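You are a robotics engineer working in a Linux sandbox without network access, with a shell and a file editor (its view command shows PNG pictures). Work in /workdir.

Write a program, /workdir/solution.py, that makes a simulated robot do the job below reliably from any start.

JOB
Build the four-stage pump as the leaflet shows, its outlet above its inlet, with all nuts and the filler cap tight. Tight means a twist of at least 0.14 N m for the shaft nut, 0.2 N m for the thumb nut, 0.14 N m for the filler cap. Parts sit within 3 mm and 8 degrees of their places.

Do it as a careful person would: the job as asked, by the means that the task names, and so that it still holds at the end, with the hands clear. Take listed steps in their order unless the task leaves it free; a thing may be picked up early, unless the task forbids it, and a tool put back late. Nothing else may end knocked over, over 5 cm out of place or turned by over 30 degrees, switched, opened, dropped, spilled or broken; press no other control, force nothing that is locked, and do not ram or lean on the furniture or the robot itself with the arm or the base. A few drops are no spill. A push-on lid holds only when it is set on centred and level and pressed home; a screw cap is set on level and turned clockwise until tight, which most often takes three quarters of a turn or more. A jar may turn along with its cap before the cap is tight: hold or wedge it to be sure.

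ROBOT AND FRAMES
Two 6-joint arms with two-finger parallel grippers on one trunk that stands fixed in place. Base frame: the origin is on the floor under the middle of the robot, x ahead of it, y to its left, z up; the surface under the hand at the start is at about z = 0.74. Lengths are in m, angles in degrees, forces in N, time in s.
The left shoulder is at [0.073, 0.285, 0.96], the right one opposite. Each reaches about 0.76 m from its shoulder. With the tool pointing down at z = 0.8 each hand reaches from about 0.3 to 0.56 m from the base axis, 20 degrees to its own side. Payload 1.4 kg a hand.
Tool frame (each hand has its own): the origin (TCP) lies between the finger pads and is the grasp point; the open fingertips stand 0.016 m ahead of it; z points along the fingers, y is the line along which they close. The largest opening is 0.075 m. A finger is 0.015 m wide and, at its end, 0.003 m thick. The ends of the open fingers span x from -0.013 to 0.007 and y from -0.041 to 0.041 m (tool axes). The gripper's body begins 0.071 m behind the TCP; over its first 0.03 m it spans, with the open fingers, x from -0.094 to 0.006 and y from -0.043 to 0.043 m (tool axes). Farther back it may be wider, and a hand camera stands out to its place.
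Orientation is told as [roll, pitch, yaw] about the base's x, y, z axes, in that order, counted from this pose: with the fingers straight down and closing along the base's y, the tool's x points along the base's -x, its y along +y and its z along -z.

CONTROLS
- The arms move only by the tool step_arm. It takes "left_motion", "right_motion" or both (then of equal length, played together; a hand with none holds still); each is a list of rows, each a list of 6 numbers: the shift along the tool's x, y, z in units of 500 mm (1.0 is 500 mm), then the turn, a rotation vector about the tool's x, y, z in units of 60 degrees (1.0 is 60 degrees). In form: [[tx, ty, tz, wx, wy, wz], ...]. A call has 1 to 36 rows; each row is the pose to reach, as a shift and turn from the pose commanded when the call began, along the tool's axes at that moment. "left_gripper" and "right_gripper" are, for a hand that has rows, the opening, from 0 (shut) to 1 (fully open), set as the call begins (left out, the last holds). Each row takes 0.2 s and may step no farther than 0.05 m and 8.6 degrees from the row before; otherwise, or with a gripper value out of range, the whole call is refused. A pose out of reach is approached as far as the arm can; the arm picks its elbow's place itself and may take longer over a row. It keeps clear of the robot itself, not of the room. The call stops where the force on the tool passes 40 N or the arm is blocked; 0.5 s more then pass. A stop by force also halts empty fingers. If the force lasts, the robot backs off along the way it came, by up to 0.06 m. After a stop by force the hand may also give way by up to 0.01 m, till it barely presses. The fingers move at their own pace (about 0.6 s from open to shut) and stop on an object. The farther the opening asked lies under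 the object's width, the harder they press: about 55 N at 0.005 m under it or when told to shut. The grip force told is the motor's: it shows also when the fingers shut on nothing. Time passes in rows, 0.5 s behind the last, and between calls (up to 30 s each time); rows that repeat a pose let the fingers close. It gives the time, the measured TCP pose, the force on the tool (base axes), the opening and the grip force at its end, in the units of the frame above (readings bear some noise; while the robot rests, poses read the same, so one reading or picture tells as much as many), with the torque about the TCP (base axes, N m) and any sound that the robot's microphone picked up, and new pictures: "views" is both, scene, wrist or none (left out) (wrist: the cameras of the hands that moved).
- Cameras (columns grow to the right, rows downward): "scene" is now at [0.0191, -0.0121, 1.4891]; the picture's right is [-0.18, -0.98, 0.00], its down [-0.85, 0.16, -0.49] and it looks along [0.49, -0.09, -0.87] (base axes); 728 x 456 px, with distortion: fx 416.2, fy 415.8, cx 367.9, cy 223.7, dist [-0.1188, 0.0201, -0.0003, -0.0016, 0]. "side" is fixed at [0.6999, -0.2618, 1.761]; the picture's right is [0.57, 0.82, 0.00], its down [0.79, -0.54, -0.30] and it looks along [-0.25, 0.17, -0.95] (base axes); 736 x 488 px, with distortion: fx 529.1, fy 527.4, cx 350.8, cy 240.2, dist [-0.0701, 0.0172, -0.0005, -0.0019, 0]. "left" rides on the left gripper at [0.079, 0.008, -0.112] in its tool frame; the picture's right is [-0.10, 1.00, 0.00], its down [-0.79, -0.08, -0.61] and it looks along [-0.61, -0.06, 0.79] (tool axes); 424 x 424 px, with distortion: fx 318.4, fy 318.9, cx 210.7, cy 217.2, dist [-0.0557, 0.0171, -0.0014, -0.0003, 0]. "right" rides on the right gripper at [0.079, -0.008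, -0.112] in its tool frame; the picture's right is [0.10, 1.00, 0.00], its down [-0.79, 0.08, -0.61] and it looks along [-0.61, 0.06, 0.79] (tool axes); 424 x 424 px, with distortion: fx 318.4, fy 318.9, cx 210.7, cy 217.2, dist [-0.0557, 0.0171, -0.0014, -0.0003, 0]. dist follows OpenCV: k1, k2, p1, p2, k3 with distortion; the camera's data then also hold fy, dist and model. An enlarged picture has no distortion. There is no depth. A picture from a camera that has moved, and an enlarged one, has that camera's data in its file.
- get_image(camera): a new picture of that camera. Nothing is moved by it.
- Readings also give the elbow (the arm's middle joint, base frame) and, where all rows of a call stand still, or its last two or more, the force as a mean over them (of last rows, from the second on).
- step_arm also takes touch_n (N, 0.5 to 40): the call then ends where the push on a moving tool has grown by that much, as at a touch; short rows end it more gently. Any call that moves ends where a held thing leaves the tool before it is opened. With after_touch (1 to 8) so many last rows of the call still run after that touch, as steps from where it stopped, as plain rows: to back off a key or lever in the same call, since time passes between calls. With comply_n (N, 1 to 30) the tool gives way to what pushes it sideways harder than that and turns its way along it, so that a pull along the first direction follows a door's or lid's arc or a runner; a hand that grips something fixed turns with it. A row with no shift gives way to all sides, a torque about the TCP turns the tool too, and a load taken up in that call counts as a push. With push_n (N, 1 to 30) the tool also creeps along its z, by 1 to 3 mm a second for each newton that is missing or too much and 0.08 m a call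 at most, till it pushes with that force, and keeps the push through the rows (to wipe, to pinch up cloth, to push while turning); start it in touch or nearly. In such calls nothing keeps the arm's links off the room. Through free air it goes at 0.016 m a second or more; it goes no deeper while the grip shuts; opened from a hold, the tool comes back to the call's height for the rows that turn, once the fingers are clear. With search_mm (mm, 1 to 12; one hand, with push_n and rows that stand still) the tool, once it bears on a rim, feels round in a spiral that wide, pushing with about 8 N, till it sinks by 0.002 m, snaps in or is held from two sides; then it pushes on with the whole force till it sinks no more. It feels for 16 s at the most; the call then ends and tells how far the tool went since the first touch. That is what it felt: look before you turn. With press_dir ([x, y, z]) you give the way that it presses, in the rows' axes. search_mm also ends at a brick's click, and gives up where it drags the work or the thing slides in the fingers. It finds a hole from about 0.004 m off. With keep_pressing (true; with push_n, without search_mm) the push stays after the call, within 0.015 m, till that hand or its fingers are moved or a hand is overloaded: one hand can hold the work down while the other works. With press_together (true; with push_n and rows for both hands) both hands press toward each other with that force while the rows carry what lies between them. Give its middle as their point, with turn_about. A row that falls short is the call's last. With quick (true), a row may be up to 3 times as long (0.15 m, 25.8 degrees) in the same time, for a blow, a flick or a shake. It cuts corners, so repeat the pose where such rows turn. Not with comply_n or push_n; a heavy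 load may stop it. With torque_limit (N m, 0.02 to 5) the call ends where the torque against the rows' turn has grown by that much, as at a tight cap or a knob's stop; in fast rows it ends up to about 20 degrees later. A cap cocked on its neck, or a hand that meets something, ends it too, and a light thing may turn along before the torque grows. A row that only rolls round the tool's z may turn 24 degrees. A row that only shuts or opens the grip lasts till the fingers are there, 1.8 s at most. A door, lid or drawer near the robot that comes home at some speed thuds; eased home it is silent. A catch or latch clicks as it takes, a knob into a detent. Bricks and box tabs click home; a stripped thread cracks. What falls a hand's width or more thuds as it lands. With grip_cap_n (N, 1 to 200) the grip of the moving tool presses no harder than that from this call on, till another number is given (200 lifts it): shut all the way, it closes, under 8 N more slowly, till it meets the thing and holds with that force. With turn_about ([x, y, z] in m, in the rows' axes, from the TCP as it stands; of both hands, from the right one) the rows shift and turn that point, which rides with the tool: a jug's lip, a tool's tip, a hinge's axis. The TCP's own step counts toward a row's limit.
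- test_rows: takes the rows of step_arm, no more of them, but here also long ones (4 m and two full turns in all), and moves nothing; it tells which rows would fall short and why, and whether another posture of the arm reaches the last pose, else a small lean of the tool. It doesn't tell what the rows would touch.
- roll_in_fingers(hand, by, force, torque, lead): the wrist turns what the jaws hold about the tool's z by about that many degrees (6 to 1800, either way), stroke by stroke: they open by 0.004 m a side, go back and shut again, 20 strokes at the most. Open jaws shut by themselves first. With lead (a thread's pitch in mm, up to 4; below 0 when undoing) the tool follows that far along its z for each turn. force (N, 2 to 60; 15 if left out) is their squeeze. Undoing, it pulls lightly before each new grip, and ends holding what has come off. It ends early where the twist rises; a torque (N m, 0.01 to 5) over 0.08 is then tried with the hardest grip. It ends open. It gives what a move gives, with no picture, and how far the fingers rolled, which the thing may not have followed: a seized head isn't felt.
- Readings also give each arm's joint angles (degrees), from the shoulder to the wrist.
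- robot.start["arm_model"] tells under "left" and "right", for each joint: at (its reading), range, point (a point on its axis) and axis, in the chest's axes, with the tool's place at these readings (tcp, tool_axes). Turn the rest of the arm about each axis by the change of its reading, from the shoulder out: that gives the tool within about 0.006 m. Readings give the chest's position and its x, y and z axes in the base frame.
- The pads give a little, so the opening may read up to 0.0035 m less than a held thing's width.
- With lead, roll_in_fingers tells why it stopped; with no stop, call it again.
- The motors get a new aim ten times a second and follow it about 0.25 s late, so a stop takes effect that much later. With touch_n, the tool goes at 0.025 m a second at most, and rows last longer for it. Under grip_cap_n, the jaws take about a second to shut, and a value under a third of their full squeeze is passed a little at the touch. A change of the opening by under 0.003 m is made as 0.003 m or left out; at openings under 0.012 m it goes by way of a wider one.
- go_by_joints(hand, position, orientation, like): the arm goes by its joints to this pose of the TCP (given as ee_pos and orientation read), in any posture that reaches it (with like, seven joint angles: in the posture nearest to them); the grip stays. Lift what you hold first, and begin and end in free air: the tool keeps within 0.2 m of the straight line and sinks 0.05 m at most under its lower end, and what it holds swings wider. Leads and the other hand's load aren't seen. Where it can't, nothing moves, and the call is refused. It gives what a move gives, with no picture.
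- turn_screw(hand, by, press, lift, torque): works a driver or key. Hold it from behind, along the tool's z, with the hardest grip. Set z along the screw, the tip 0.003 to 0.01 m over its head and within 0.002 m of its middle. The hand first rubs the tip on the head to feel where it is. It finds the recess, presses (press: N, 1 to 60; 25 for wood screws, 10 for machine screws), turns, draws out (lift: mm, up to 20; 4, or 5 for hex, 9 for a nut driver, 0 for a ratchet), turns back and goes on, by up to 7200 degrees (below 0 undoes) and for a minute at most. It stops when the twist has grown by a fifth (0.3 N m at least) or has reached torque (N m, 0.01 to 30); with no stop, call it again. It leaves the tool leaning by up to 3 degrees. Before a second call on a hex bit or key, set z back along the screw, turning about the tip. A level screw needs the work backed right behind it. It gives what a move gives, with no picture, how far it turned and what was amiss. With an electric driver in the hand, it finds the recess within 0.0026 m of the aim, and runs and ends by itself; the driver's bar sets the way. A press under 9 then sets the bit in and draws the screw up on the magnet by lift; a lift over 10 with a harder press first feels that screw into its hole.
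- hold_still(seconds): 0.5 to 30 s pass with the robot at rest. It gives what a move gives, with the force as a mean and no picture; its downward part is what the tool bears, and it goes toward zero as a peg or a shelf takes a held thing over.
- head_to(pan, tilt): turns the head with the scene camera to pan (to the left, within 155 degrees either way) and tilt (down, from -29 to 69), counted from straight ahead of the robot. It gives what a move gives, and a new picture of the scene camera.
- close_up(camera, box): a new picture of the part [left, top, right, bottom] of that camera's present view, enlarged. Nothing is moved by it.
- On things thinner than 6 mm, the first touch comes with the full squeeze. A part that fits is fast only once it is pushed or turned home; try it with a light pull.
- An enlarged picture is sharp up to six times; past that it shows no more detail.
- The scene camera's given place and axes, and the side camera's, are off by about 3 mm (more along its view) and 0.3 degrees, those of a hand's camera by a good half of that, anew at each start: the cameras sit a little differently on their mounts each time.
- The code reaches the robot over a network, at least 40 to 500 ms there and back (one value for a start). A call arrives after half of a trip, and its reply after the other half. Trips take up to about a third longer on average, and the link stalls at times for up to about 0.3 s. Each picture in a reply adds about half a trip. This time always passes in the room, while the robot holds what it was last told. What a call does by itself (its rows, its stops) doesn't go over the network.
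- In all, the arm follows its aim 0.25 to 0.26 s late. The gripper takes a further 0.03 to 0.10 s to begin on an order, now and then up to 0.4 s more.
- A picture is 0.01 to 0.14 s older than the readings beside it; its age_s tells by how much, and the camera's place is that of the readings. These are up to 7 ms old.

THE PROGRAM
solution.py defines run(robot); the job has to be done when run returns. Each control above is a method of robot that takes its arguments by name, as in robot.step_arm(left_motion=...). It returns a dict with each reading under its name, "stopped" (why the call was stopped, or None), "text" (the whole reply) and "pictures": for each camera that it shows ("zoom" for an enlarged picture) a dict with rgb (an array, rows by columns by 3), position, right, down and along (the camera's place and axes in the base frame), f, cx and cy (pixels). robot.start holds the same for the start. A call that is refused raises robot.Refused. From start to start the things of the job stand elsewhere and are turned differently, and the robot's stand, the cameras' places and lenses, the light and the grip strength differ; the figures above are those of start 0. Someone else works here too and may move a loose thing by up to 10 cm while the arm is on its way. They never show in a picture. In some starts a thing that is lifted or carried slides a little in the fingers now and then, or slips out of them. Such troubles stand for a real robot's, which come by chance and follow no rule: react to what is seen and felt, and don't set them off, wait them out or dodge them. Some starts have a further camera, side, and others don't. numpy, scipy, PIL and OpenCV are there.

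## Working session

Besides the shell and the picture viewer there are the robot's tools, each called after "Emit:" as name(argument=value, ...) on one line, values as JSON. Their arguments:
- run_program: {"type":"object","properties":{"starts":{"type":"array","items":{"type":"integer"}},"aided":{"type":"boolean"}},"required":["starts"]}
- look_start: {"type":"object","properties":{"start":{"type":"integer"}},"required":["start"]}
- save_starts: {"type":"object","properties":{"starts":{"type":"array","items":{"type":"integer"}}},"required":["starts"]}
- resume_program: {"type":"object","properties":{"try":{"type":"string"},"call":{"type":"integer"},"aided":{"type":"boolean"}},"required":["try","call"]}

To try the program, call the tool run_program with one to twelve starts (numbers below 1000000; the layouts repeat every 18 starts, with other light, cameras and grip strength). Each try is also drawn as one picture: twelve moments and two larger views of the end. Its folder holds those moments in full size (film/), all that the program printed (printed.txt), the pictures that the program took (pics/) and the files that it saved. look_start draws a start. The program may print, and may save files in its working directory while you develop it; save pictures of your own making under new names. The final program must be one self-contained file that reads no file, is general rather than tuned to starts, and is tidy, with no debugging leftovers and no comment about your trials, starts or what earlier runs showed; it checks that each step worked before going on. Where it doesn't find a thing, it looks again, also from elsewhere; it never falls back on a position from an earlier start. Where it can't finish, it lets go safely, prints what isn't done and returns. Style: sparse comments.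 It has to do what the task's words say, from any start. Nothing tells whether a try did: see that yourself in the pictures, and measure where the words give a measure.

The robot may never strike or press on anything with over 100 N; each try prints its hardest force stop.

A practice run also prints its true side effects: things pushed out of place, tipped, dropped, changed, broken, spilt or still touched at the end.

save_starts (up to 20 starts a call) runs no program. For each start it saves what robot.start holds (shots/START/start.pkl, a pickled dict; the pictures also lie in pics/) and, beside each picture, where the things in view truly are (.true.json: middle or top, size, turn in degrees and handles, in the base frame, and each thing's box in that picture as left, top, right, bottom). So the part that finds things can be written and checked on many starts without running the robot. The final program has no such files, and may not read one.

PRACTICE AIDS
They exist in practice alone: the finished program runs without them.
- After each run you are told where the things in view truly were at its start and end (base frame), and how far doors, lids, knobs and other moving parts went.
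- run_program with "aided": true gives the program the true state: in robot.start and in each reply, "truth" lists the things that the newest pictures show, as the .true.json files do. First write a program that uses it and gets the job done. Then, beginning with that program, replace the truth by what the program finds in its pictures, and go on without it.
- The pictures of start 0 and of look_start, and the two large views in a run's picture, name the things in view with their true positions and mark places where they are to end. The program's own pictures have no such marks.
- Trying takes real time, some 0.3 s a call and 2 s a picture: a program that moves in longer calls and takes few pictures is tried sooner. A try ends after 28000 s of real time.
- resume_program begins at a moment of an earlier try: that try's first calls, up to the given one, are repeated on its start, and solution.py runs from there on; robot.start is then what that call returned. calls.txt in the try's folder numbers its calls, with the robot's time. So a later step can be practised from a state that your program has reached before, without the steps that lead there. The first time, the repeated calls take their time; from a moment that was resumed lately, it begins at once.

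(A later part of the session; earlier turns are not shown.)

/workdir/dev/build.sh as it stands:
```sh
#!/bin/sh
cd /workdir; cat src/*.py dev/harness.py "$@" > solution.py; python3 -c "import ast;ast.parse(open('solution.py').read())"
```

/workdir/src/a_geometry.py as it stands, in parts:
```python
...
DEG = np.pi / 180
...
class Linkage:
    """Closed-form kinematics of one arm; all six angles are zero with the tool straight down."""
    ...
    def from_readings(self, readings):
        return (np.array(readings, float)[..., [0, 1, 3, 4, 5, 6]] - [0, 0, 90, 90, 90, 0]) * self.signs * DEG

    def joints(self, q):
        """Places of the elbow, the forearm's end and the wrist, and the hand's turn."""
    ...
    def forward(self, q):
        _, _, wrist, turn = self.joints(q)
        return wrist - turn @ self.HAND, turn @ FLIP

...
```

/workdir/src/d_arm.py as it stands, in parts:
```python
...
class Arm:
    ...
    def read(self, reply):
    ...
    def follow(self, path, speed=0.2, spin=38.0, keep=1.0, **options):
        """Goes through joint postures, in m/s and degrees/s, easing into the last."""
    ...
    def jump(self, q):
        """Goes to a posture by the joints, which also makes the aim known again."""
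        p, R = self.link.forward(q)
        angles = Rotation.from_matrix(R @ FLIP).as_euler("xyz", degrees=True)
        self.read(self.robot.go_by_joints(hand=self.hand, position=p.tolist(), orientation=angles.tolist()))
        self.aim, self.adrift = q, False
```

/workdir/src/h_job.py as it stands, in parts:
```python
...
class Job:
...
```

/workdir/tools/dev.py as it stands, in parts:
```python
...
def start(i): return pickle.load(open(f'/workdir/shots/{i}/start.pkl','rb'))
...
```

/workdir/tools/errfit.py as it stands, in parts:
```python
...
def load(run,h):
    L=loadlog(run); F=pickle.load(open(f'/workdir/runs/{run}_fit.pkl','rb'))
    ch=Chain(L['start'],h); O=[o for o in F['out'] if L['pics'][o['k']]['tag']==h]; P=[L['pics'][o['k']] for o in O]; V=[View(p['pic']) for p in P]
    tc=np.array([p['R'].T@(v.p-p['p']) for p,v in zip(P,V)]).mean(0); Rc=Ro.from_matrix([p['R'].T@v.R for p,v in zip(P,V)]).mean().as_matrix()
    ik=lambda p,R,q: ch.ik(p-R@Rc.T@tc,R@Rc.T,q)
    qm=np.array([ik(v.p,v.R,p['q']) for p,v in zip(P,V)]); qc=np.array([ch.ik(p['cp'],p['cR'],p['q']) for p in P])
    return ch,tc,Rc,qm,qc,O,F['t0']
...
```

View /tmp/m.png

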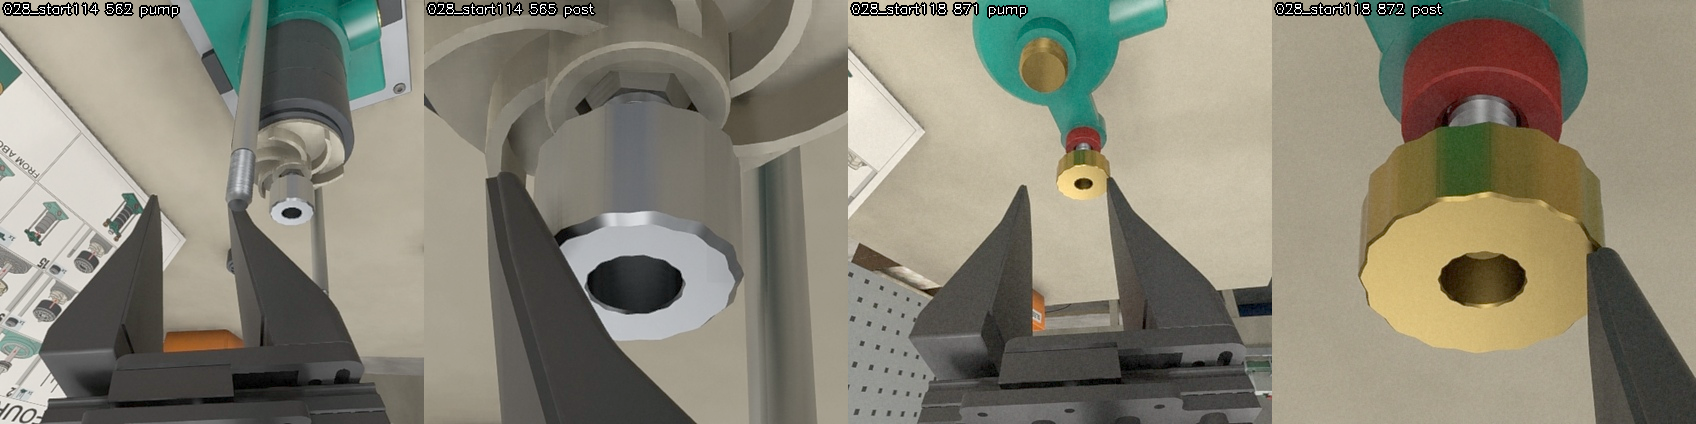

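```bash
cd /workdir; cat > /tmp/a.py <<'E'
exec(open('/workdir/dev/lib.py').read())
np.set_printoptions(precision=1)
for s,(a,b) in {114:(556,566),118:(863,873)}.items():
    st=pickle.load(open(f'/workdir/shots/{s%18}/start.pkl','rb')); L=Linkage(st,'left'); print(L.limits.T/DEG)
    raw={n:r for n,_,r,_ in pickle.load(open(f'runs/028_start{s}/raw.pkl','rb'))}
    for n,hand,aim0,q0,goal,aim,q,sp,keep,held in pickle.load(open(f'runs/028_start{s}/moves.pkl','rb')):
        if a<=n<=b and hand=='left': print(s,n,'goal',goal/DEG,'miss',(q-goal)/DEG,'mm',(L.forward(q)[0]-L.forward(goal)[0])*1e3,raw[n]['left_ft_force'],raw[n]['left_ft_torque'])
E
python3 /tmp/a.py
```

```text
[[-173.  -88.  -88. -178.  -88. -118.]
 [ 148.  118.   85.   -2.   88.  118.]]
114 557 goal [-29.2  43.5 -35.1 -24.9 -17.8 -50.8] miss [-0.1 -0.1 -0.2  0.1  0.   0.2] mm [-0.1 -0.6  1.6] [-1.6, 1.0, 0.3] [-0.02, 0.02, -0.02]
114 559 goal [-31.7  38.2 -25.6 -36.6   5.9  23.8] miss [-0.1  0.3 -0.  -0.1 -0.   0.2] mm [ 0.  -0.8 -2.6] [2.5, -1.6, 1.5] [-0.03, 0.04, -0.03]
114 561 goal [-33.2  55.4 -57.   -0.6  18.8 102. ] miss [  0.1   0.    0.8 -13.3  -0.2  -0.4] mm [ 44.4 -28.5   5.6] [-12.6, 9.8, -9.5] [-0.74, -1.14, 0.0]
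114 563 goal [-33.2  53.2 -48.2  -7.2  18.8 102. ] miss [-0.1 -0.1 -1.  -6.4  0.1  0.9] mm [ 26.  -18.   10.5] [-1.8, 2.9, -0.6] [-0.1, 0.0, -0.14]
[[-173.  -88.  -88. -178.  -88. -118.]
 [ 148.  118.   85.   -2.   88.  118.]]
118 864 goal [-17.9  32.9 -26.8 -21.5 -17.5 -57.3] miss [-0.1  0.  -0.3  0.2 -0.   0. ] mm [-0.  -1.1  1.2] [9.0, -3.9, 3.6] [0.05, 0.09, 0.01]
118 866 goal [-20.8  27.9 -18.5 -33.2   6.1  17.9] miss [-0.1 -0.   0.1  0.   0.1 -0.1] mm [-0.5 -0.1 -0.2] [8.4, -2.2, 3.1] [-0.04, 0.06, -0.13]
118 868 goal [-22.5  41.7 -41.6  -2.4  19.6  96. ] miss [-0.   0.  -0.3 -5.  -0.3 -0.1] mm [19.9 -9.5  3.4] [7.9, -3.4, 3.1] [-0.27, -0.4, -0.1]
118 870 goal [-22.4  40.2 -34.6  -7.9  19.6  95.9] miss [-0.1 -0.9 -0.9 -1.2 -0.2  0.3] mm [ 7.3 -4.5 11.5] [-2.8, 0.9, 1.7] [-0.02, 0.09, -0.06]
```

```bash
cd /workdir; cat > /tmp/a.py <<'E'
exec(open('/workdir/dev/lib.py').read())
np.set_printoptions(precision=1)
rows=[]
for f in sorted(glob.glob('/workdir/runs/02[5-8]*/moves.pkl')):
    for n,hand,aim0,q0,goal,aim,q,sp,keep,held in pickle.load(open(f,'rb')):
        rows.append(np.r_[hand=='left',q[3:]/DEG,(q-goal)[3:]/DEG,np.abs(aim-q).max()<1e-9,int(f.split('start')[1].split('/')[0]),n])
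A=np.array(rows); print(len(A))
bad=(np.abs(A[:,4:7]).max(1)>2.0)&(A[:,7]==0)
seen=set()
for r in A[bad]:
    k=(r[8],)+tuple(np.round(r[1:4]/3))
    if k not in seen: seen.add(k); print(r)
import matplotlib; matplotlib.use('Agg'); import matplotlib.pyplot as plt
fig,ax=plt.subplots(1,2,figsize=(14,6))
s=np.where(A[:,0]==1,1,-1)
ax[0].scatter(A[:,3]*s,A[:,1],c=A[:,2]*s,s=6,cmap='coolwarm'); ax[0].scatter((A[:,3]*s)[bad],A[bad,1],c='k',marker='x'); ax[0].set_xlabel('q5*side'); ax[0].set_ylabel('q3')
ax[1].scatter(A[:,3]*s,A[:,2]*s,c=A[:,1],s=6); ax[1].set_ylabel('q4*side')
plt.savefig('/tmp/m.png',dpi=80)
E
python3 /tmp/a.py; grep -n "def hand_balls" -A28 src/c_models.py
```

```text
11333
[  1.  -59.8  -3.6  -8.    0.7   3.7  -0.3   0.   17.  646. ]
[  1.  -57.5  21.4  17.4  -0.4   4.9  -1.4   0.   17.  648. ]
[  1.  -70.6  14.7  11.4   2.1   0.3  -0.1   0.   17.  830. ]
[   1.   -29.5  -48.3  -57.9   -2.1    0.1    1.3    0.    17.  1358. ]
[   1.   -31.6  -47.9  -57.2   -2.8    0.5    2.1    0.    17.  1410. ]
[   1.   -27.8  -49.   -58.2   -4.1   -0.6    0.9    0.    17.  1575. ]
[  1.  -13.9  18.6 101.6 -13.3  -0.2  -0.4   0.  114.  561. ]
[  1.  -12.5  18.8 102.4  -5.4  -0.    0.5   0.  114.  585. ]
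[   1.   -15.5  -46.7  -76.8    2.1   -0.2   -0.7    0.   117.  1117. ]
[   1.   -16.4  -46.2  -76.6    2.3    0.4   -0.7    0.   117.  1168. ]
[   0.   -41.4  -44.4  -48.8   -2.     0.5    0.7    0.   117.  1515. ]
[  1.   -7.9  19.2 102.3  -3.3  -0.1   0.2   0.  118.  544. ]
[  1.   -7.4  19.3  95.8  -5.   -0.3  -0.1   0.  118.  868. ]
[   1.   -11.4  -26.1  -67.6    0.1   -0.4    2.1    0.   124.  1279. ]
[   1.   -11.1  -21.2  -73.6    0.6    0.4    2.1    0.   124.  1305. ]
[  1.  -59.   -4.   -7.9   0.4   3.4  -0.2   0.  125.  676. ]
[  1.  -56.   20.9  17.8  -0.1   4.7  -1.3   0.  125.  678. ]
[  1.  -23.3  36.7  50.5   2.1   1.5  -0.    0.  125.  680. ]
[   1.   -33.2  -44.9  -44.8    2.     0.1   -0.1    0.   125.  1298. ]
[   1.   -28.    51.8   62.9    2.     0.3    1.3    0.   125.  1492. ]
185:def hand_balls(width_mm):
186-    """Balls (x, y, z, radius) that fill the hand; the fingers' come first."""
187-    balls = []
188-    for z in (13, 7, 0, -8, -17, -28, -40, -50):
189-        thick, far = (np.interp(-z, -FINGER[:, 0], FINGER[:, k]) for k in (1, 2))
190-        r = thick / 2
191-        for x in np.linspace(FINGER_NEAR - r, far + r, 4):
192-            balls += [[x, s * (width_mm / 2 + r), z, r] for s in (-1, 1)]
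193-    balls += [[x, y, -70, 11] for x in np.linspace(-83, -5, 6) for y in np.linspace(-33, 33, 5)]
194-    balls += [[-44, 0, z, 33] for z in (-100, -125, -150)] + [[-44, 0, -175, 45], [-80, 0, -88, 17]]
195-    balls += [[x, 0, -112, 9] for x in (-5, 10, 25, 40, 55)] + [[86, y, -120, 14] for y in (-8, 8)]
196-    return np.array(balls) * MM
197-
198-
199-FINGER_BALLS = 64Traceback (most recent call last):
  File "/tmp/a.py", line 13, in <module>
    import matplotlib; matplotlib.use('Agg'); import matplotlib.pyplot as plt
    ^^^^^^^^^^^^^^^^^
ModuleNotFoundError: No module named 'matplotlib'
```

```bash
cd /workdir; sed -i '/^import matplotlib/,$d' /tmp/a.py; sed -i 's/^for r in A\[bad\]:/for r in A[:0]:/' /tmp/a.py; cat >> /tmp/a.py <<'E'
s=np.where(A[:,0]==1,1,-1)
# max q3 reached per q5 bin / q4 bin
print('q5 bins across, q4 down; max q3 (left arm)')
for hand in (1,0):
  for q4 in range(-60,60,15):
    line='%4d '%q4
    for q5 in range(-120,120,10):
        m=(A[:,0]==hand)&(A[:,2]>=q4)&(A[:,2]<q4+15)&(A[:,3]>=q5)&(A[:,3]<q5+10)
        line+='%4d'%A[m,1].max() if m.any() else '   .'
    print(line)
  print('     '+''.join('%4d'%x for x in range(-120,120,10)))
st=pickle.load(open('/workdir/shots/0/start.pkl','rb')); L=Linkage(st,'left')
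for q in ([0,50,-50,-13.9,18.6,101.6],[0,50,-50,-12.5,18.8,102.4],[0,50,-50,-7.4,19.3,95.8],[0,50,-50,-7.9,19.2,102.3],[0,50,-50,-15.5,-46.7,-76.8],[0,50,-50,-11.1,-21.2,-73.6]):
    q=np.array(q)*DEG; p,R=L.forward(q); el,end,wr,_=L.joints(q)
    print('cam rel forearm end',(p+R@[.079,.008,-.112]-end)*1e3,'body corners',[( (p+R@[x,y,-.09]-end)*1e3).round() for x in(-.094,.006) for y in (-.043,.043)])
E
python3 /tmp/a.py; grep -n -B3 -A6 " 56[01] " runs/028_start114/log.txt | head -5; ls runs/028_start114/film runs/028_start114/pics | head -30
```

```text
11333
q5 bins across, q4 down; max q3 (left arm)
 -60    . -34   . -18  -9 -18 -22 -40   .   .   .   .   .   .   .   .   .   .   .   .   .   .   .   .
 -45    .   .   .  -8  -5 -16 -31 -33 -42 -75   .   .   .   .   .   .   .   .   .   .   .   .   .   .
 -30    .   .   .   .  -4  -4 -17 -23 -32 -48 -48   .   .   .   .   .   .   .   .   .   .   .   .   .
 -15    .   .   .   .   . -20 -20 -21 -22 -23 -25 -25 -27   .   .   .   .   .   .   .   .   .   .   .
   0    .   .   .   .   .   .   .   .   .   .   . -30 -27 -27 -31 -29 -21   .   .   .   .   .   .   .
  15    .   .   .   .   .   .   .   .   .   .   .   . -67 -54 -32 -21 -21 -20  -7  -2  -2  -3  -7   .
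  30    .   .   .   .   .   .   .   .   .   .   .   .   . -76 -69 -44 -33 -23 -16  -3   .   .   .   .
  45    .   .   .   .   .   .   .   .   .   .   .   .   .   .   .   . -28 -25 -15 -10 -36   .   .   .
     -120-110-100 -90 -80 -70 -60 -50 -40 -30 -20 -10   0  10  20  30  40  50  60  70  80  90 100 110
 -60    .   .   .   .   . -22 -35 -48   .   .   .   .   .   .   .   .   .   .   .   .   .   .   .   .
 -45    .   .   .   . -10 -17 -34 -33 -48 -80   .   .   .   .   .   .   .   .   .   .   .   .   .   .
 -30    .   .   .   .   . -14 -12   . -35 -47 -47   .   .   .   .   .   .   .   .   .   .   .   .   .
 -15    .   .   .   .   .   .   .   . -44 -28 -31 -33 -41   .   .   .   .   .   .   .   .   .   .   .
   0    .   .   .   .   .   .   .   .   .   .   . -27 -38 -29 -30 -17   .   .   .   .   .   .   .   .
  15    .   .   .   .   .   .   .   .   .   .   .   .   . -55 -43 -17 -13   .   .   .   .   .   .   .
  30    .   .   .   .   .   .   .   .   .   .   .   .   . -75 -53 -51 -33 -25  -7   .   .   .   .   .
  45    .   .   .   .   .   .   .   .   .   .   .   .   .   .   . -43 -42 -31 -25   .   .   .   .   .
     -120-110-100 -90 -80 -70 -60 -50 -40 -30 -20 -10   0  10  20  30  40  50  60  70  80  90 100 110
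cam rel forearm end [  55.9  -98.4 -155.4] body corners [array([  62.,   79., -116.]), array([ -19.,   63., -142.]), array([  89.,  -14., -142.]), array([   8.,  -30., -167.])]
cam rel forearm end [  53.8  -97.8 -156.6] body corners [array([  58.,   80., -118.]), array([ -23.,   62., -142.]), array([  86.,  -13., -144.]), array([   5.,  -30., -168.])]
cam rel forearm end [  25.8  -98.3 -163.9] body corners [array([  54.,   76., -122.]), array([ -31.,   68., -136.]), array([  68.,  -18., -153.]), array([ -16.,  -26., -167.])]
cam rel forearm end [  40.9  -97.2 -161.2] body corners [array([  49.,   80., -121.]), array([ -34.,   63., -139.]), array([  74.,  -12., -150.]), array([  -8.,  -30., -168.])]
cam rel forearm end [  33.8   43.9 -197.8] body corners [array([ -7., -96., -89.]), array([ 78., -82., -80.]), array([ -10.,  -29., -163.]), array([  74.,  -15., -155.])]
cam rel forearm end [   5.8   92.5 -170.1] body corners [array([  -3.,  -84., -126.]), array([  80.,  -61., -119.]), array([ -24.,    6., -166.]), array([  59.,   28., -158.])]
397- 555   854 go right spare 2.0 route [1] [21.09 21.09 40.24]
398- 556   859 go left spare 6.6 route [4] [31.61 46.59 33.59]
399- 558   864 pump 0.54 [ 1.35 -2.9   1.08] [ 0.02 -0.07 -0.11]
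400: 560   868 pump 0.54 [ 0.86 -2.1   1.31] [0.13 0.05 0.08]
401- 562   872 pump 0.20 [ 0.2  -2.88 -3.89] [-0.04 -0.97 -0.48]
runs/028_start114/film:
00_0s.png
01_32s.png
02_82s.png
03_122s.png
04_172s.png
05_277s.png
06_393s.png
07_601s.png
08_705s.png
09_825s.png
10_1020s.png
11_1138s.png

runs/028_start114/pics:
000_left.json
000_left.png
000_right.json
000_right.png
000_scene.json
000_scene.png
000_side.json
000_side.png
003_scene.json
003_scene.png
004_zoom.json
004_zoom.png
005_zoom.json
005_zoom.png
006_zoom.json
```

```bash
cd /workdir; cat > /tmp/a.py <<'E'
exec(open('/workdir/dev/lib.py').read())
np.set_printoptions(precision=1)
for s,(a,b) in {114:(559,567),118:(866,874)}.items():
    st=pickle.load(open(f'/workdir/shots/{s%18}/start.pkl','rb')); L=Linkage(st,'left')
    mv={m[0]:m for m in pickle.load(open(f'runs/028_start{s}/moves.pkl','rb'))}
    for n,name,r,cams in pickle.load(open(f'runs/028_start{s}/raw.pkl','rb')):
        if a<=n<=b:
            if name=='close_up':
                c=cams['zoom']; print(s,n,'cam',np.round(c[0],4).tolist()); continue
            print(s,n,r['clock'],L.from_readings(r['left_joint angles'])/DEG,'aim',mv[n][5]/DEG if n in mv else None,r['left_ft_force'],r['left_ft_torque'])
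E
python3 /tmp/a.py; sed -n 559,566p runs/028_start114/calls.txt; awk '$1>=540 && $1<=548' runs/028_start118/log.txt | cut -c1-150
```

```text
114 559 867.8 [-31.8  38.5 -25.6 -36.7   5.9  24. ] aim [-31.8  38.5 -25.8 -36.4   6.2  24. ] [2.5, -1.6, 1.5] [-0.03, 0.04, -0.03]
114 560 cam [0.366, 0.0657, 1.0021]
114 561 871.6 [-33.1  55.5 -56.2 -13.9  18.6 101.6] aim [-33.2  55.8 -57.3  -2.3  18.5 102.2] [-12.6, 9.8, -9.5] [-0.74, -1.14, 0.0]
114 562 cam [0.4582, -0.0779, 1.0201]
114 563 874.4 [-33.4  53.1 -49.3 -13.6  18.9 102.9] aim [-33.4  52.9 -48.   -7.   19.  102.2] [-1.8, 2.9, -0.6] [-0.1, 0.0, -0.14]
114 564 cam [0.4457, -0.0716, 1.0035]
114 565 cam [0.4457, -0.0716, 1.0036]
114 566 876.5 [-33.3  53.  -49.  -11.7  18.9 103.1] aim None [3.5, -2.3, 1.6] [-0.08, -0.08, -0.04]
114 567 877.7 [-33.3  53.2 -49.5 -12.4  19.1 103. ] aim None [-2.1, 1.5, -2.6] [-0.11, -0.13, 0.0]
118 866 1301.6 [-20.9  27.8 -18.4 -33.2   6.2  17.8] aim [-20.9  28.2 -18.7 -33.    6.3  18.1] [8.4, -2.2, 3.1] [-0.04, 0.06, -0.13]
118 867 cam [0.3664, 0.1582, 1.0438]
118 868 1304.9 [-22.5  41.7 -41.9  -7.4  19.3  95.8] aim [-22.6  42.  -41.8  -2.3  19.3  96.2] [7.9, -3.4, 3.1] [-0.27, -0.4, -0.1]
118 869 cam [0.4527, 0.0316, 1.0536]
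118 870 1306.8 [-22.5  39.2 -35.5  -9.1  19.4  96.1] aim [-22.5  39.8 -34.4  -8.1  19.8  96.1] [-2.8, 0.9, 1.7] [-0.02, 0.09, -0.06]
118 871 cam [0.443, 0.036, 1.0435]
118 872 cam [0.443, 0.036, 1.0435]
118 873 1308.2 [-22.5  39.2 -35.4  -7.9  19.4  96.1] aim None [0.8, 0.8, 1.8] [-0.06, 0.1, -0.01]
118 874 1309.2 [-22.5  39.1 -35.3  -8.6  19.6  96.2] aim None [3.1, -0.9, 4.8] [-0.01, 0.12, 0.01]
559 867.8 s step_arm
560 868.0 s close_up
561 871.6 s step_arm
562 871.8 s close_up
563 874.4 s step_arm
564 874.6 s close_up
565 875.2 s close_up
566 876.5 s step_arm
 541   744 pump 0.56 [0.85 0.66 0.42] [-0.23  0.02 -0.16]
 543   747 pump 0.68 [ 0.11 -0.25  0.74] [0.04 0.1  0.01]
 545   750 pump 0.57 [0.17 0.59 1.7 ] [-0.21  0.63  0.14]
 547   752 pump 0.55 [ 2.02 -0.03  1.34] [-0.4   0.34 -0.05]
 548   752 on post shaft nut 0.78 [  0.01  -0.15 149.87] [-0.35  0.29  0.82]
```

```bash
cd /workdir; cat > dev/wrist.py <<'E'
def main(robot):
    job = Job(robot); arm = job.arms[0]
    for a in job.arms: a.jump(a.home)
    for q4, q5 in ((19, 102), (19, 90), (19, 75), (0, 102), (35, 102), (-19, -102), (-19,-90), (19, 112), (-40,-85), (40,85)):
        out = []
        for q3 in (-30, -14, -8, -2.4):
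            g = np.array([-10, 35, -35, q3, q4, q5]) * DEG
            ok = arm.follow(g, speed=.15)
            out.append('%.1f/%.1f(%.1f)%s' % (q3, arm.q[3] / DEG, np.linalg.norm(arm.torque), '' if ok else '!'))
        print(q4, q5, *out)
        if (q4, q5) == (19, 102): robot.head_to(pan=25, tilt=40)
        arm.follow(np.array([-10, 35, -35, -30, q4, q5]) * DEG)
    arm.follow(np.array([-31.7, 30.2, -25.6, -36.6, 5.9, 23.8]) * DEG)
    a, b = arm.q, np.array([-33.2, 45.4, -57, -0.6, 18.8, 102]) * DEG
    arm.follow(b); print(arm.q / DEG, arm.reply['text'])
    r = robot.hold_still(seconds=2); print(arm.link.from_readings(r['left_joint angles']) / DEG)
E
dev/build.sh dev/wrist.py
```

```text
(no output)
```

Emit:
run_program(starts=[114])

```text
start 114: the program ran to its end; ended at 119 s after 56 calls; force stops 0; side effects: none; picture: runs/029_start114/film.png
truly, at the start (base frame, m): shaft seal middle [0.435, -0.132, 0.749], turned -94.0 degrees; impeller middle [0.609, -0.064, 0.746], turned -83.0 degrees; shaft sleeve middle [0.431, -0.185, 0.75], turned -94.0 degrees; diffuser middle [0.51, 0.296, 0.754], turned -83.0 degrees; impeller middle [0.543, -0.275, 0.746], turned -43.0 degrees; shaft sleeve middle [0.427, -0.238, 0.75], turned -94.0 degrees; diffuser middle [0.361, 0.143, 0.754], turned 180.0 degrees; impeller middle [0.613, 0.022, 0.746], turned 146.0 degrees; shaft sleeve middle [0.423, -0.291, 0.75], turned -94.0 degrees; diffuser middle [0.46, 0.211, 0.754], turned -164.0 degrees; impeller middle [0.565, 0.18, 0.746], turned -17.0 degrees; diffuser middle [0.639, 0.326, 0.754], turned -36.0 degrees; outlet head middle [0.364, 0.354, 0.76], turned -153.0 degrees; rod collar middle [0.381, -0.128, 0.748], turned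 -94.0 degrees; rod collar middle [0.377, -0.181, 0.748], turned -94.0 degrees; shaft nut middle [0.419, -0.344, 0.751], turned -94.0 degrees
truly, at the end (base frame, m): shaft seal middle [0.435, -0.132, 0.749], turned -94.0 degrees; impeller middle [0.609, -0.064, 0.746], turned -83.0 degrees; shaft sleeve middle [0.431, -0.185, 0.75], turned -94.0 degrees; diffuser middle [0.51, 0.296, 0.754], turned -83.0 degrees; impeller middle [0.543, -0.275, 0.746], turned -43.0 degrees; shaft sleeve middle [0.427, -0.238, 0.75], turned -94.0 degrees; diffuser middle [0.361, 0.143, 0.754], turned 180.0 degrees; impeller middle [0.613, 0.022, 0.746], turned 146.0 degrees; shaft sleeve middle [0.423, -0.291, 0.75], turned -94.0 degrees; diffuser middle [0.46, 0.211, 0.754], turned -164.0 degrees; impeller middle [0.565, 0.18, 0.746], turned -17.0 degrees; diffuser middle [0.639, 0.326, 0.754], turned -36.0 degrees; outlet head middle [0.364, 0.354, 0.76], turned -153.0 degrees; rod collar middle [0.381, -0.128, 0.748], turned -94.0 degrees; rod collar middle [0.377, -0.181, 0.748], turned -94.0 degrees; shaft nut middle [0.419, -0.344, 0.751], turned -94.0 degrees
19 102 -30.0/-30.1(0.1) -14.0/-14.2(0.1) -8.0/-8.4(0.1) -2.4/-7.8(0.6)
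19 90 -30.0/-30.2(0.2) -14.0/-13.8(0.1) -8.0/-8.4(0.1) -2.4/-7.8(0.5)
19 75 -30.0/-29.6(0.1) -14.0/-14.2(0.1) -8.0/-8.3(0.1) -2.4/-7.9(0.6)
0 102 -30.0/-30.2(0.1) -14.0/-14.2(0.0) -8.0/-8.3(0.1) -2.4/-7.8(0.6)
35 102 -30.0/-29.8(0.1) -14.0/-13.5(0.1) -8.0/-8.4(0.0) -2.4/-7.9(0.6)
-19 -102 -30.0/-30.2(0.0) -14.0/-13.6(0.1) -8.0/-8.1(0.1) -2.4/-7.8(0.8)
-19 -90 -30.0/-29.7(0.1) -14.0/-14.1(0.0) -8.0/-8.2(0.1) -2.4/-7.6(0.7)
19 112 -30.0/-29.8(0.1) -14.0/-14.0(0.1) -8.0/-8.3(0.1) -2.4/-7.8(0.8)
-40 -85 -30.0/-30.3(0.1) -14.0/-14.2(0.0) -8.0/-8.0(0.1) -2.4/-7.6(0.6)
40 85 -30.0/-29.8(0.1) -14.0/-13.9(0.1) -8.0/-8.4(0.2) -2.4/-8.0(0.7)
[-33.19  45.31 -57.11 -12.13  18.81 101.92] clock: 116.0
left_ee_pos: [0.5215, 0.0134, 1.0339]
left_orientation: [-27.9, -11.8, 75.7]
left_ft_force: [-7.3, 6.7, -7.2]
left_ft_torque: [-0.64, -0.91, -0.04]
left_width: 0.075
left_gripper_force: 0.0
left_joint angles: [33.2, 45.3, 0.0, 32.9, 77.9, 108.8, 101.9]
left_elbow: [0.2339, 0.1861, 1.146]
right_ee_pos: [0.22, -0.4703, 0.9793]
right_orientation: [-0.2, -19.7, -30.0]
right_ft_force: [0.3, 0.7, 0.1]
right_ft_torque: [-0.02, 0.0, -0.04]
right_width: 0.075
right_gripper_force: 0.1
right_joint angles: [-47.8, -16.9, 0.0, 118.8, 59.2, 84.2, -16.9]
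right_elbow: [0.022, -0.2579, 1.2131]
left joints allow a turn about the tool's z of: [0.0, -10.0]
chest position: [-0.0, -0.0001, 0.9599]
chest axes: [[1.0, 0.0, 0.0], [0.0, 1.0, 0.0], [0.0, 0.0, 1.0]]
head pan, tilt: [25.0, 40.0]
[-33.2  45.3 -57.2 -12.1  18.8 101.9]

calls 56 clock 119 real 40 cpu 1
```

```bash
cd /workdir; cat > /tmp/a.py <<'E'
exec(open('/workdir/dev/lib.py').read())
np.set_printoptions(precision=1)
rows=[]
for f in sorted(glob.glob('/workdir/runs/02[0-8]*/moves.pkl')):
    for n,hand,aim0,q0,goal,aim,q,sp,keep,held in pickle.load(open(f,'rb')):
        if goal[3]>-16*DEG: rows.append(np.r_[q/DEG,goal[3]/DEG,(q-goal)[3]/DEG,int(f.split('start')[1].split('/')[0]),n])
A=np.array(rows); print(len(A))
seen=set()
for r in A[np.argsort(-A[:,6])]:
    k=(r[8],)+tuple(np.round(r[1:4]/4))
    if k not in seen and len(seen)<45: seen.add(k); print(r)
E
python3 /tmp/a.py
```

```text
824
[ 22.9  59.4 -70.7  -2.9  35.7  82.3   6.4  -9.3   0.  899. ]
[-33.2  55.6 -56.5 -14.1  18.5 101.7  -0.5 -13.6 114.  715. ]
[-33.1  56.7 -56.6 -13.8  18.6 102.1  -0.5 -13.3 114.  605. ]
[-28.8  50.  -54.4  -2.2  24.8  71.7  -0.7  -1.5 110.  973. ]
[ -29.6   49.8  -54.2   -2.1   25.4   78.1   -1.1   -1.     3.  1110. ]
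[ -28.    49.8  -53.4   -2.4   21.8   70.1   -1.4   -1.   124.  1207. ]
[ -20.7   45.7  -45.7   -2.9   17.2   73.4   -2.    -0.9  124.  1434. ]
[ -21.5   43.9  -44.2   -2.1   18.9   88.    -2.1   -0.   112.  1061. ]
[ -15.    42.1  -40.4   -2.8   17.7   77.9   -2.3   -0.5  124.  1086. ]
[ 22.9  55.9 -57.7  -2.7  35.7  83.1  -2.3  -0.4   0.  945. ]
[ -22.4   41.5  -41.2   -7.3   19.3   95.9   -2.4   -4.9  118.  1002. ]
[-21.   47.8 -41.7  -3.1  18.1  89.6  -2.5  -0.6 124.  701. ]
[ 22.7  56.2 -59.8  -1.9  35.5  82.5  -2.8   0.9   0.  905. ]
[ -27.2   47.9  -50.5   -3.    18.5   78.    -2.8   -0.2  112.  1402. ]
[-23.1  43.3 -43.6  -3.3  22.7  81.6  -2.8  -0.5   3.  842. ]
[ 23.   53.8 -57.7  -4.6  35.7  82.9  -3.1  -1.5   0.  901. ]
[ -28.8   49.2  -51.2   -2.8   24.7   71.6   -3.2    0.4  110.  1245. ]
[ -28.7   48.4  -49.2   -4.    24.9   71.5   -3.2   -0.8  110.  1173. ]
[-27.5  51.5 -48.7  -4.2  20.2  81.5  -3.3  -0.9 120.  595. ]
[-33.8  56.5 -58.3  -3.7  24.8  71.4  -3.5  -0.2 110.  609. ]
[-15.1  41.3 -39.4  -3.5  19.8  82.5  -3.5   0.  113.  915. ]
[ -35.8   53.   -59.4   -3.1   28.    75.4   -3.6    0.5  112.  1174. ]
[ 22.6  55.5 -58.3  -2.3  35.7  83.2  -3.6   1.2   0.  944. ]
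[-21.1  46.6 -40.   -4.4  20.1  94.4  -4.   -0.5 113.  561. ]
[-27.1  50.2 -46.5  -3.6  19.   94.2  -4.    0.4 112.  660. ]
[ -21.6   42.8  -40.8   -4.5   19.    87.8   -4.2   -0.3  112.  1260. ]
[ -15.    41.7  -38.2   -4.4   17.7   78.1   -4.2   -0.1  124.  1299. ]
[ -27.1   47.2  -48.3   -4.9   18.5   77.7   -4.3   -0.6  112.  1492. ]
[ -21.9   43.4  -42.    -4.8   21.8   79.    -4.5   -0.3  113.  1232. ]
[ -38.7   53.   -56.6   -3.5   39.9   75.2   -4.6    1.   110.  1333. ]
[-23.3  51.9 -55.9  -5.9 -33.7 -74.6  -4.6  -1.3   3.  949. ]
[ -19.3   47.9  -48.6   -4.1  -27.1  -70.7   -4.6    0.5  113.  1123. ]
[-28.3  47.8 -43.5  -7.9  19.2 102.3  -4.6  -3.3 118.  544. ]
[-28.8  49.9 -46.3  -5.3  23.   87.1  -4.6  -0.7   3.  537. ]
[ -37.1   51.7  -56.3   -4.6   30.8   74.4   -4.7    0.1    1.  1011. ]
[ -23.2   43.1  -41.8   -4.5   22.9   82.    -4.9    0.4    3.  1038. ]
[ 39.5  52.7 -53.7  -5.8 -38.7 -79.7  -5.3  -0.5   0.  931. ]
[ -14.9   40.3  -36.2   -5.9   19.7   82.7   -5.4   -0.5  113.  1181. ]
[-27.5  51.4 -46.4  -6.   20.1  81.4  -5.5  -0.6 120.  717. ]
[ 24.8  32.6 -16.6 -43.2  26.7  47.4  -5.6 -37.5   0.  939. ]
[ -24.4   52.7  -57.4   -4.8  -29.9  -70.9   -5.6    0.8  112.  1272. ]
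[ 23.1  48.8 -44.7 -13.6  34.2  76.2  -5.7  -8.    0.  947. ]
[ -22.    43.3  -41.    -5.5   21.8   79.1   -5.7    0.1  113.  1313. ]
[-26.2  55.6 -56.   -6.  -22.9 -67.5  -5.8  -0.2 110.  605. ]
[-18.2  42.7 -42.3  -6.9 -16.6 -71.7  -6.   -0.8   3.  838. ]
```

```bash
cd /workdir; grep " fingers " runs/028*/log.txt | grep -v TROUBLE | sed 's/runs.028_start//; s/.log.txt://' | cut -c1-140; cat > /tmp/a.py <<'E'
exec(open('/workdir/dev/lib.py').read())
st=pickle.load(open('/workdir/shots/0/start.pkl','rb')); print(st['arm_model']['left']['range'], st['arm_model']['right']['range'])
E
python3 /tmp/a.py
```

```text
110  41    35 fingers True [-1.55  2.33  1.86] [-0.07  0.09  0.27 -3.21 -0.91  0.72]
110  55    55 fingers True [-0.28  0.73 -3.04] [ 0.13  0.19  0.62 -0.2  -0.43 -0.35]
112  43    42 fingers True [ 3.05 -0.49 -1.55] [ 0.06  0.01  0.1   0.89  1.18 -1.6 ]
112  57    63 fingers True [-0.91 -0.88  2.25] [ 0.26  0.51  0.25  3.28  0.71 -0.85]
113  37    44 fingers True [ 1.74  0.72 -2.95] [-0.13 -0.14  0.38 -2.61  0.02 -3.03]
113  51    68 fingers True [-0.93  0.61  0.71] [-0.05  0.24  0.5  -1.31  0.5   2.35]
114  39    40 fingers True [ 0.53 -0.53 -0.16] [-0.14  0.33  0.12  4.63  1.08 -3.09]
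114  53    63 fingers True [-3.92 -1.64  0.3 ] [ 0.09  0.48  0.76 -2.42 -1.84 -0.84]
115  48    48 fingers True [ 2.98  0.6  -1.44] [ 0.03 -0.14  0.16 -1.    2.02 -0.19]
115  62    68 fingers True [-1.31 -0.91  0.76] [ 0.11  0.46  0.56 -2.98 -1.41  5.1 ]
116  39    40 fingers True [ 3.45  0.08 -1.63] [ 0.07 -0.24 -0.11 -0.78 -0.62  4.54]
116  53    60 fingers True [-0.91 -0.11  0.29] [ 0.71  0.03  0.03  1.43 -1.23  4.15]
117  38    31 fingers True [-0.06 -1.92 -0.09] [ 0.36 -0.05  0.1  -0.57 -2.31  2.7 ]
117  52    50 fingers True [-1.53  1.71  2.4 ] [-0.12  0.21  0.61 -1.98  1.71  2.53]
118  38    33 fingers True [ 1.22  2.38 -0.82] [-0.8   0.    0.3   4.26  0.22  1.66]
118  52    52 fingers True [ 2.09 -1.15 -2.76] [-0.56  0.23  0.64  1.61 -0.13 -1.75]
120  37    33 fingers True [-3.   -1.01  2.08] [ 0.24 -0.08 -0.04 -1.34 -0.19  0.36]
120  51    52 fingers True [ 3.5   0.23 -3.7 ] [-0.08  0.24  0.72 -4.51 -0.7   0.31]
122  38    51 fingers True [ 1.56 -0.69  0.06] [-0.05  0.13  0.4   2.43 -0.39  1.36]
122  52    76 fingers True [0.49 0.28 1.19] [ 0.07  0.15  0.25  1.56 -0.13 -0.35]
124  40    44 fingers True [-2.56 -0.82  1.03] [-0.11  0.01  0.25 -3.03  2.17  1.21]
124  54    67 fingers True [ 0.82 -0.14 -0.55] [-0.37  0.57  0.65  3.58  1.63  1.8 ]
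125  39    39 fingers True [0.42 2.11 0.1 ] [ 0.01 -0.23  0.18 -2.55 -0.57 -0.51]
125  53    61 fingers True [ 1.35 -2.63 -5.34] [ 0.74 -0.08 -0.03  2.24 -0.45  0.22]
[[-148.0, 173.0], [-88.0, 118.0], [0.0, 0.0], [2.0, 175.0], [-88.0, 88.0], [2.0, 178.0], [-118.0, 118.0]] [[-148.0, 173.0], [-88.0, 118.0], [0.0, 0.0], [2.0, 175.0], [-88.0, 88.0], [2.0, 178.0], [-118.0, 118.0]]
```

```bash
cd /workdir; awk '/CHECKPOINT 12 /{f=1} f' runs/028_start120/log.txt | grep -v " go " | head -42 | cut -c1-150; echo; grep -B14 -m1 "does not go onto" runs/028_start116/log.txt | cut -c1-130;  python3 dev/sum.py '028*' 700
```

```text
 728  1108 CHECKPOINT 12 728
 732  1112 identify [0.61 0.04] 7 None 0.42
 734  1118 sight diffuser 0.72 [-1.87 -1.2   2.05] [ 0.05 -0.01  0.01]
 734  1118 plan diffuser left {'cost': 4.709, 'lean': 37.5, 'pick': -44.853, 'place': -64.853, 'lowest': 0.125}
 736  1120 sight diffuser 0.74 [ 0.59 -0.06  0.07] [-0.01 -0.    0.01]
 741  1128 gripped diffuser miss 0.3 width 55.9 [-0.37 -0.45 -0.77] [-6.3  2.5  0.2]
 744  1133 held diffuser 0.73 [ 0.82  0.02 -0.62] [ 0.12  0.14 -0.09]
 745  1133 pump 0.39 [ 0.97 -2.1   0.19] [-0.03 -0.61  0.32]
 747  1136 lined up 0.6
 748  1136 held diffuser 0.77 [ 0.1   0.05 -0.14] [-0.03  0.06  0.03]
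 749  1136 pump 0.40 [1.1  1.23 1.45] [-0.64  0.04 -0.19]
 751  1140 lined up 0.3
 752  1140 held diffuser 0.78 [-0.02 -0.02  0.02] [ 0.02 -0.04 -0.02]
 753  1140 pump 0.43 [2.24 1.52 1.48] [-0.07 -0.03 -0.  ]
 755  1143 lined up 0.6
 756  1145 lower 154.0 [-1.35 -2.08 -0.2 ] [-5.2  2.5 -0.1]
 757  1146 lower 147.0 [ 0.22  0.62 -0.18] [-6.6  0.3 -1.4]
 758  1147 lower 145.0 [-0.16 -0.86  0.65] [1.2 0.4 0.8]
 759  1149 lower 139.0 [0.84 0.16 1.38] [ 0.3 -0.7 -0.2]
 760  1150 lower 135.0 [ 0.47 -2.07  4.16] [ 8.1 -1.4  3.5]
 761  1151 pushed [ 2.39 -1.08  4.1 ] [ 0.7 -0.8  3. ]
 763  1160 wiggled [ 0.69 -2.53  3.97] [-2.1  1.5  2. ]
 765  1169 wiggled [ 1.94 -1.94  3.91] [-5.8  1.1  1.7]
 768  1173 pump 0.62 [ 1.   -0.65  0.83] [0.1  0.2  0.05]
 769  1173 on post diffuser 0.18 [  0.26   0.53 133.24] [-0.34  0.19  0.2 ]
 770  1173 pump 0.62 [ 1.07 -0.65  0.79] [0.09 0.19 0.04]
 771  1173 on post diffuser 0.16 [  0.64   1.55 137.41] [-1.1   0.71  0.19]
 773  1176 pump 0.63 [ 0.89 -0.28  1.52] [-0.08  0.24  0.02]
 774  1176 on post diffuser 0.24 [  0.13   0.51 139.  ] [-1.04  0.39  0.19]
 775  1176 pump 0.65 [ 0.96 -0.23  1.55] [-0.07  0.23  0.02]
 776  1176 on post diffuser 0.26 [ -0.2    0.45 139.28] [-0.93  0.12  0.2 ]
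 776  1176 TROUBLE the diffuser is not on its post
 776  1176 CHECKPOINT t12.0 776
 781  1182 identify [0.64 0.15] 18 None 0.42
 782  1182 identify [0.64 0.11] 14 None 0.42
 783  1182 identify [0.61 0.16] 7 None 0.42
 785  1187 pump 0.61 [ 0.72 -0.98  0.39] [0.09 0.12 0.09]
 786  1187 on post diffuser 0.17 [  0.56   0.99 132.53] [-1.05  0.26  0.26]
 787  1187 pump 0.62 [ 0.66 -1.04  0.4 ] [0.04 0.13 0.08]
 788  1187 on post diffuser 0.17 [ -0.12   0.65 134.34] [-0.73  0.71  0.25]
 790  1190 pump 0.64 [1.04 0.06 1.43] [-0.06  0.26  0.02]
 791  1190 on post diffuser 0.25 [ -0.     0.47 138.98] [-0.87  0.4   0.18]

 662   963 go right spare 2.0 route [0] [ 9.19  9.19 10.  ]
 664   964 held shaft nut 0.75 [ 0.07  0.01 -0.07] [0.01 0.21 0.01]
 665   964 pump 0.55 [1.42 1.37 1.6 ] [-0.11 -0.07  0.1 ]
 667   968 lined up 0.6
 668   968 held shaft nut 0.78 [-0.07  0.12  0.09] [-0.02 -0.01  0.03]
 669   968 pump 0.57 [1.78 0.65 0.96] [-0.1  -0.01  0.09]
 675   979 lined up 3.2
 676   979 held shaft nut 0.75 [ 0.06 -0.14 -0.09] [ 0.02  0.03 -0.03]
 677   979 pump 0.55 [1.43 1.58 1.53] [-0.06 -0.03  0.07]
 683   990 lined up 1.5
 684   992 lower 148.0 [4.14 3.84 5.89] [-2.8 -2.2  0.5]
 685   994 pushed [4.08 2.21 6.48] [2.4 3.1 0.8]
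 687  1002 wiggled [2.13 1.21 5.94] [-3.8 -1.5  0.6]
 690  1013 wiggled [2.7  1.21 6.04] [-2.1 -1.1  0.6]
 691  1015 TROUBLE the shaft nut does not go onto its post
028_start110 3@212:wig+; 5@299:lined4.1; 7@391:lined1.8; 9@479:lined2.4; 10@499:sight 0.54; 10@511:held 0.49 1.5mm 1deg; 11@583:wig+; 12@758:spare-1.1; 12@772:spare-7.7; 12@796:wig; 15@918:wig+; 18@1275:stopped in row 5 (right hand): the held thing left the tool; the comma; 18@1275:TROUBLE the cap slipped out of the fingers
028_start112 3@235:wig+; 7@406:set; 7@434:miss2.9; 11@649:wig; 13@874:lined1.9; 16@994:miss3.6; 16@995:stopped in row 5 (left hand): the held thing left the tool; the comman; 16@995:TROUBLE the thumb nut slipped out of the fingers; 18@1391:lined2.8
028_start113 1@91:None the left forearm leant on something, up to 6 N; 1@92:None the left forearm leant on something, up to 7 N; 1@93:None the left forearm leant on something, up to 5 N; 1@95:None the left forearm leant on something, up to 6 N; 1@95:miss3.8; 1@96:None the left forearm leant on something, up to 5 N; 3@191:wig+++; 4@224:set; 5@295:lined2.5; 7@348:spare-4.2; 7@350:sight 0.05; 7@350:TROUBLE the impeller is not where it was; 7@351:spare-2.9; 7@374:set; 9@467:held 0.78 3.0mm 0deg; 10@495:spare-6.4; 10@504:spare-6.6; 13@750:set
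028_start114 3@200:wig++; 4@234:set; 6@331:held 0.49 2.2mm 4deg; 6@353:wig+; 11@550:wig; 11@562:pump0.20; 11@566:TROUBLE the fingers missed the shaft nut; 11@584:pump0.17; 11@588:TROUBLE the fingers missed the shaft nut; 11@610:TROUBLE the fingers missed the shaft nut; 11@628:pump0.22; 11@632:TROUBLE the fingers missed the shaft nut; 11@654:TROUBLE the fingers missed the shaft nut; 11@672:pump0.19; 11@676:TROUBLE the fingers missed the shaft nut; 11@694:pump0.20; 11@698:TROUBLE the fingers missed the shaft nut; 11@716:pump0.26; 11@720:TROUBLE the fingers missed the shaft nut
028_start115 2@242:spare-2.1; 3@307:wig; 4@340:spare-4.7; 4@354:spare-8.1; 11@826:held 0.22 2.7mm 4deg; 11@829:held 0.21 2.1mm 1deg; 11@833:held 0.20 2.8mm 1deg; 11@838:wig+; 11@843:held 0.21 1.4mm 2deg; 11@850:held 0.20 2.4mm 4deg; 11@858:held 0.20 2.7mm 2deg; 11@863:wig+; 11@868:held 0.20 1.4mm 2deg; 11@872:held 0.20 2.9mm 0deg; 11@877:wig+; 11@880:TROUBLE the shaft nut does not go onto its post; 11@882:held 0.10 2.1mm 3deg; 11@883:set; 13@1271:TROUBLE the head is nowhere to be seen; 13@1376:TROUBLE there is no place to look from; 13@1482:TROUBLE there is no place to look from; 13@1585:TROUBLE there is no place to look from; 13@1689:TROUBLE there is no place to look from; 13@1791:TROUBLE there is no pl
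028_start116 0@98:lined1.6; 2@193:wig++; 3@251:wig+; 4@277:set; 10@537:set; 11@633:wig+++++; 11@691:TROUBLE the shaft nut does not go onto its post; 11@697:set; 11@744:lined5.6; 12@1027:lined1.8; 12@1036:wig+; 15@1162:wig++; 16@1219:lined1.9
028_start117 1@102:sight 0.41; 1@113:held 0.47 3.4mm 0deg; 3@200:held 0.61 2.4mm 3deg; 3@219:wig+++; 4@252:set; 6@383:wig+; 10@520:miss2.8; 10@526:set; 10@548:held 0.45 2.6mm 1deg; 12@819:TROUBLE the fingers do not get round the diffuse; 12@843:spare-2.2; 12@845:held 0.63 2.5mm 3deg; 12@869:lined2.4; 12@877:wig+; 13@922:wig; 14@971:wig; 15@1021:lined2.1; 15@1027:wig+++++; 16@1116:wig; 17@1239:lined2.2
028_start118 3@201:lined2.0; 3@210:wig+++; 4@241:miss2.6; 4@268:lined3.1; 11@510:miss3.0; 12@689:spare-1.5; 12@711:lined3.2; 16@873:TROUBLE the fingers missed the thumb nut; 16@895:TROUBLE the fingers missed the thumb nut; 16@918:TROUBLE the fingers missed the thumb nut; 16@940:TROUBLE the fingers missed the thumb nut; 16@962:TROUBLE the fingers missed the thumb nut; 16@985:TROUBLE the fingers missed the thumb nut; 16@1007:TROUBLE the fingers missed the thumb nut; 16@1029:TROUBLE the fingers missed the thumb nut
028_start120 1@108:held 0.47 0.6mm 0deg; 1@116:held 0.49 0.4mm 0deg; 1@132:lined2.3; 3@199:held 0.54 2.3mm 3deg; 3@219:wig++; 4@251:set; 6@355:held 0.53 3.1mm 4deg; 6@384:wig+; 7@410:held 0.49 1.0mm 0deg; 7@420:lined1.9; 9@499:lined2.2; 12@742:spare-1.1; 12@745:pump0.39; 12@763:wig+; 12@776:TROUBLE the diffuser is not on its post; 12@839:TROUBLE the diffuser is nowhere to be seen; 12@904:TROUBLE the diffuser is nowhere to be seen; 12@970:TROUBLE the diffuser is nowhere to be seen; 12@1046:TROUBLE the diffuser is nowhere to be seen; 12@1121:TROUBLE the diffuser is nowhere to be seen; 12@1195:TROUBLE the diffuser is nowhere to be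 seen; 12@1269:TROUBLE the diffuser is nowhere to be seen
028_start122 3@187:wig++++; 6@306:wig; 7@352:lined1.7; 11@526:lined2.2; 13@917:pump0.39; 14@925:sight 0.09; 14@925:TROUBLE the collar is not where it was; 14@962:wig+
028_start124 1@123:set; 1@148:held 0.48 0.6mm 0deg; 1@156:held 0.47 0.0mm 0deg; 1@160:held 0.47 0.0mm 0deg; 3@234:held 0.55 2.4mm 3deg; 3@248:wig+++; 4@284:set; 4@308:held 0.46 0.5mm 0deg; 4@311:held 0.46 0.0mm 0deg; 4@314:held 0.47 0.0mm 0deg; 5@337:sight 0.04; 5@337:TROUBLE the sleeve is not where it was; 6@419:held 0.54 3.1mm 4deg; 6@445:wig+; 7@458:spare-8.1; 7@485:held 0.49 0.2mm 0deg; 7@489:held 0.49 0.1mm 0deg; 11@691:wig; 12@848:spare-6.7; 12@872:wig; 13@899:set
028_start125 1@109:set; 1@158:held 0.47 1.9mm 1deg; 3@246:miss3.0; 3@249:held 0.60 2.3mm 3deg; 3@263:wig+; 4@289:set; 4@335:lined1.8; 5@386:lined3.7; 5@391:wig; 6@432:wig+; 8@504:held 0.48 0.8mm 1deg; 10@598:miss3.0; 10@601:held 0.42 1.2mm 1deg; 10@609:held 0.42 0.6mm 0deg; 10@617:held 0.42 0.6mm 0deg; 10@625:lined5.5; 10@633:wig; 12@924:set; 13@1014:wig; 14@1056:lined2.4; 14@1059:wig+; 15@1113:wig++; 18@1542:wig+
```

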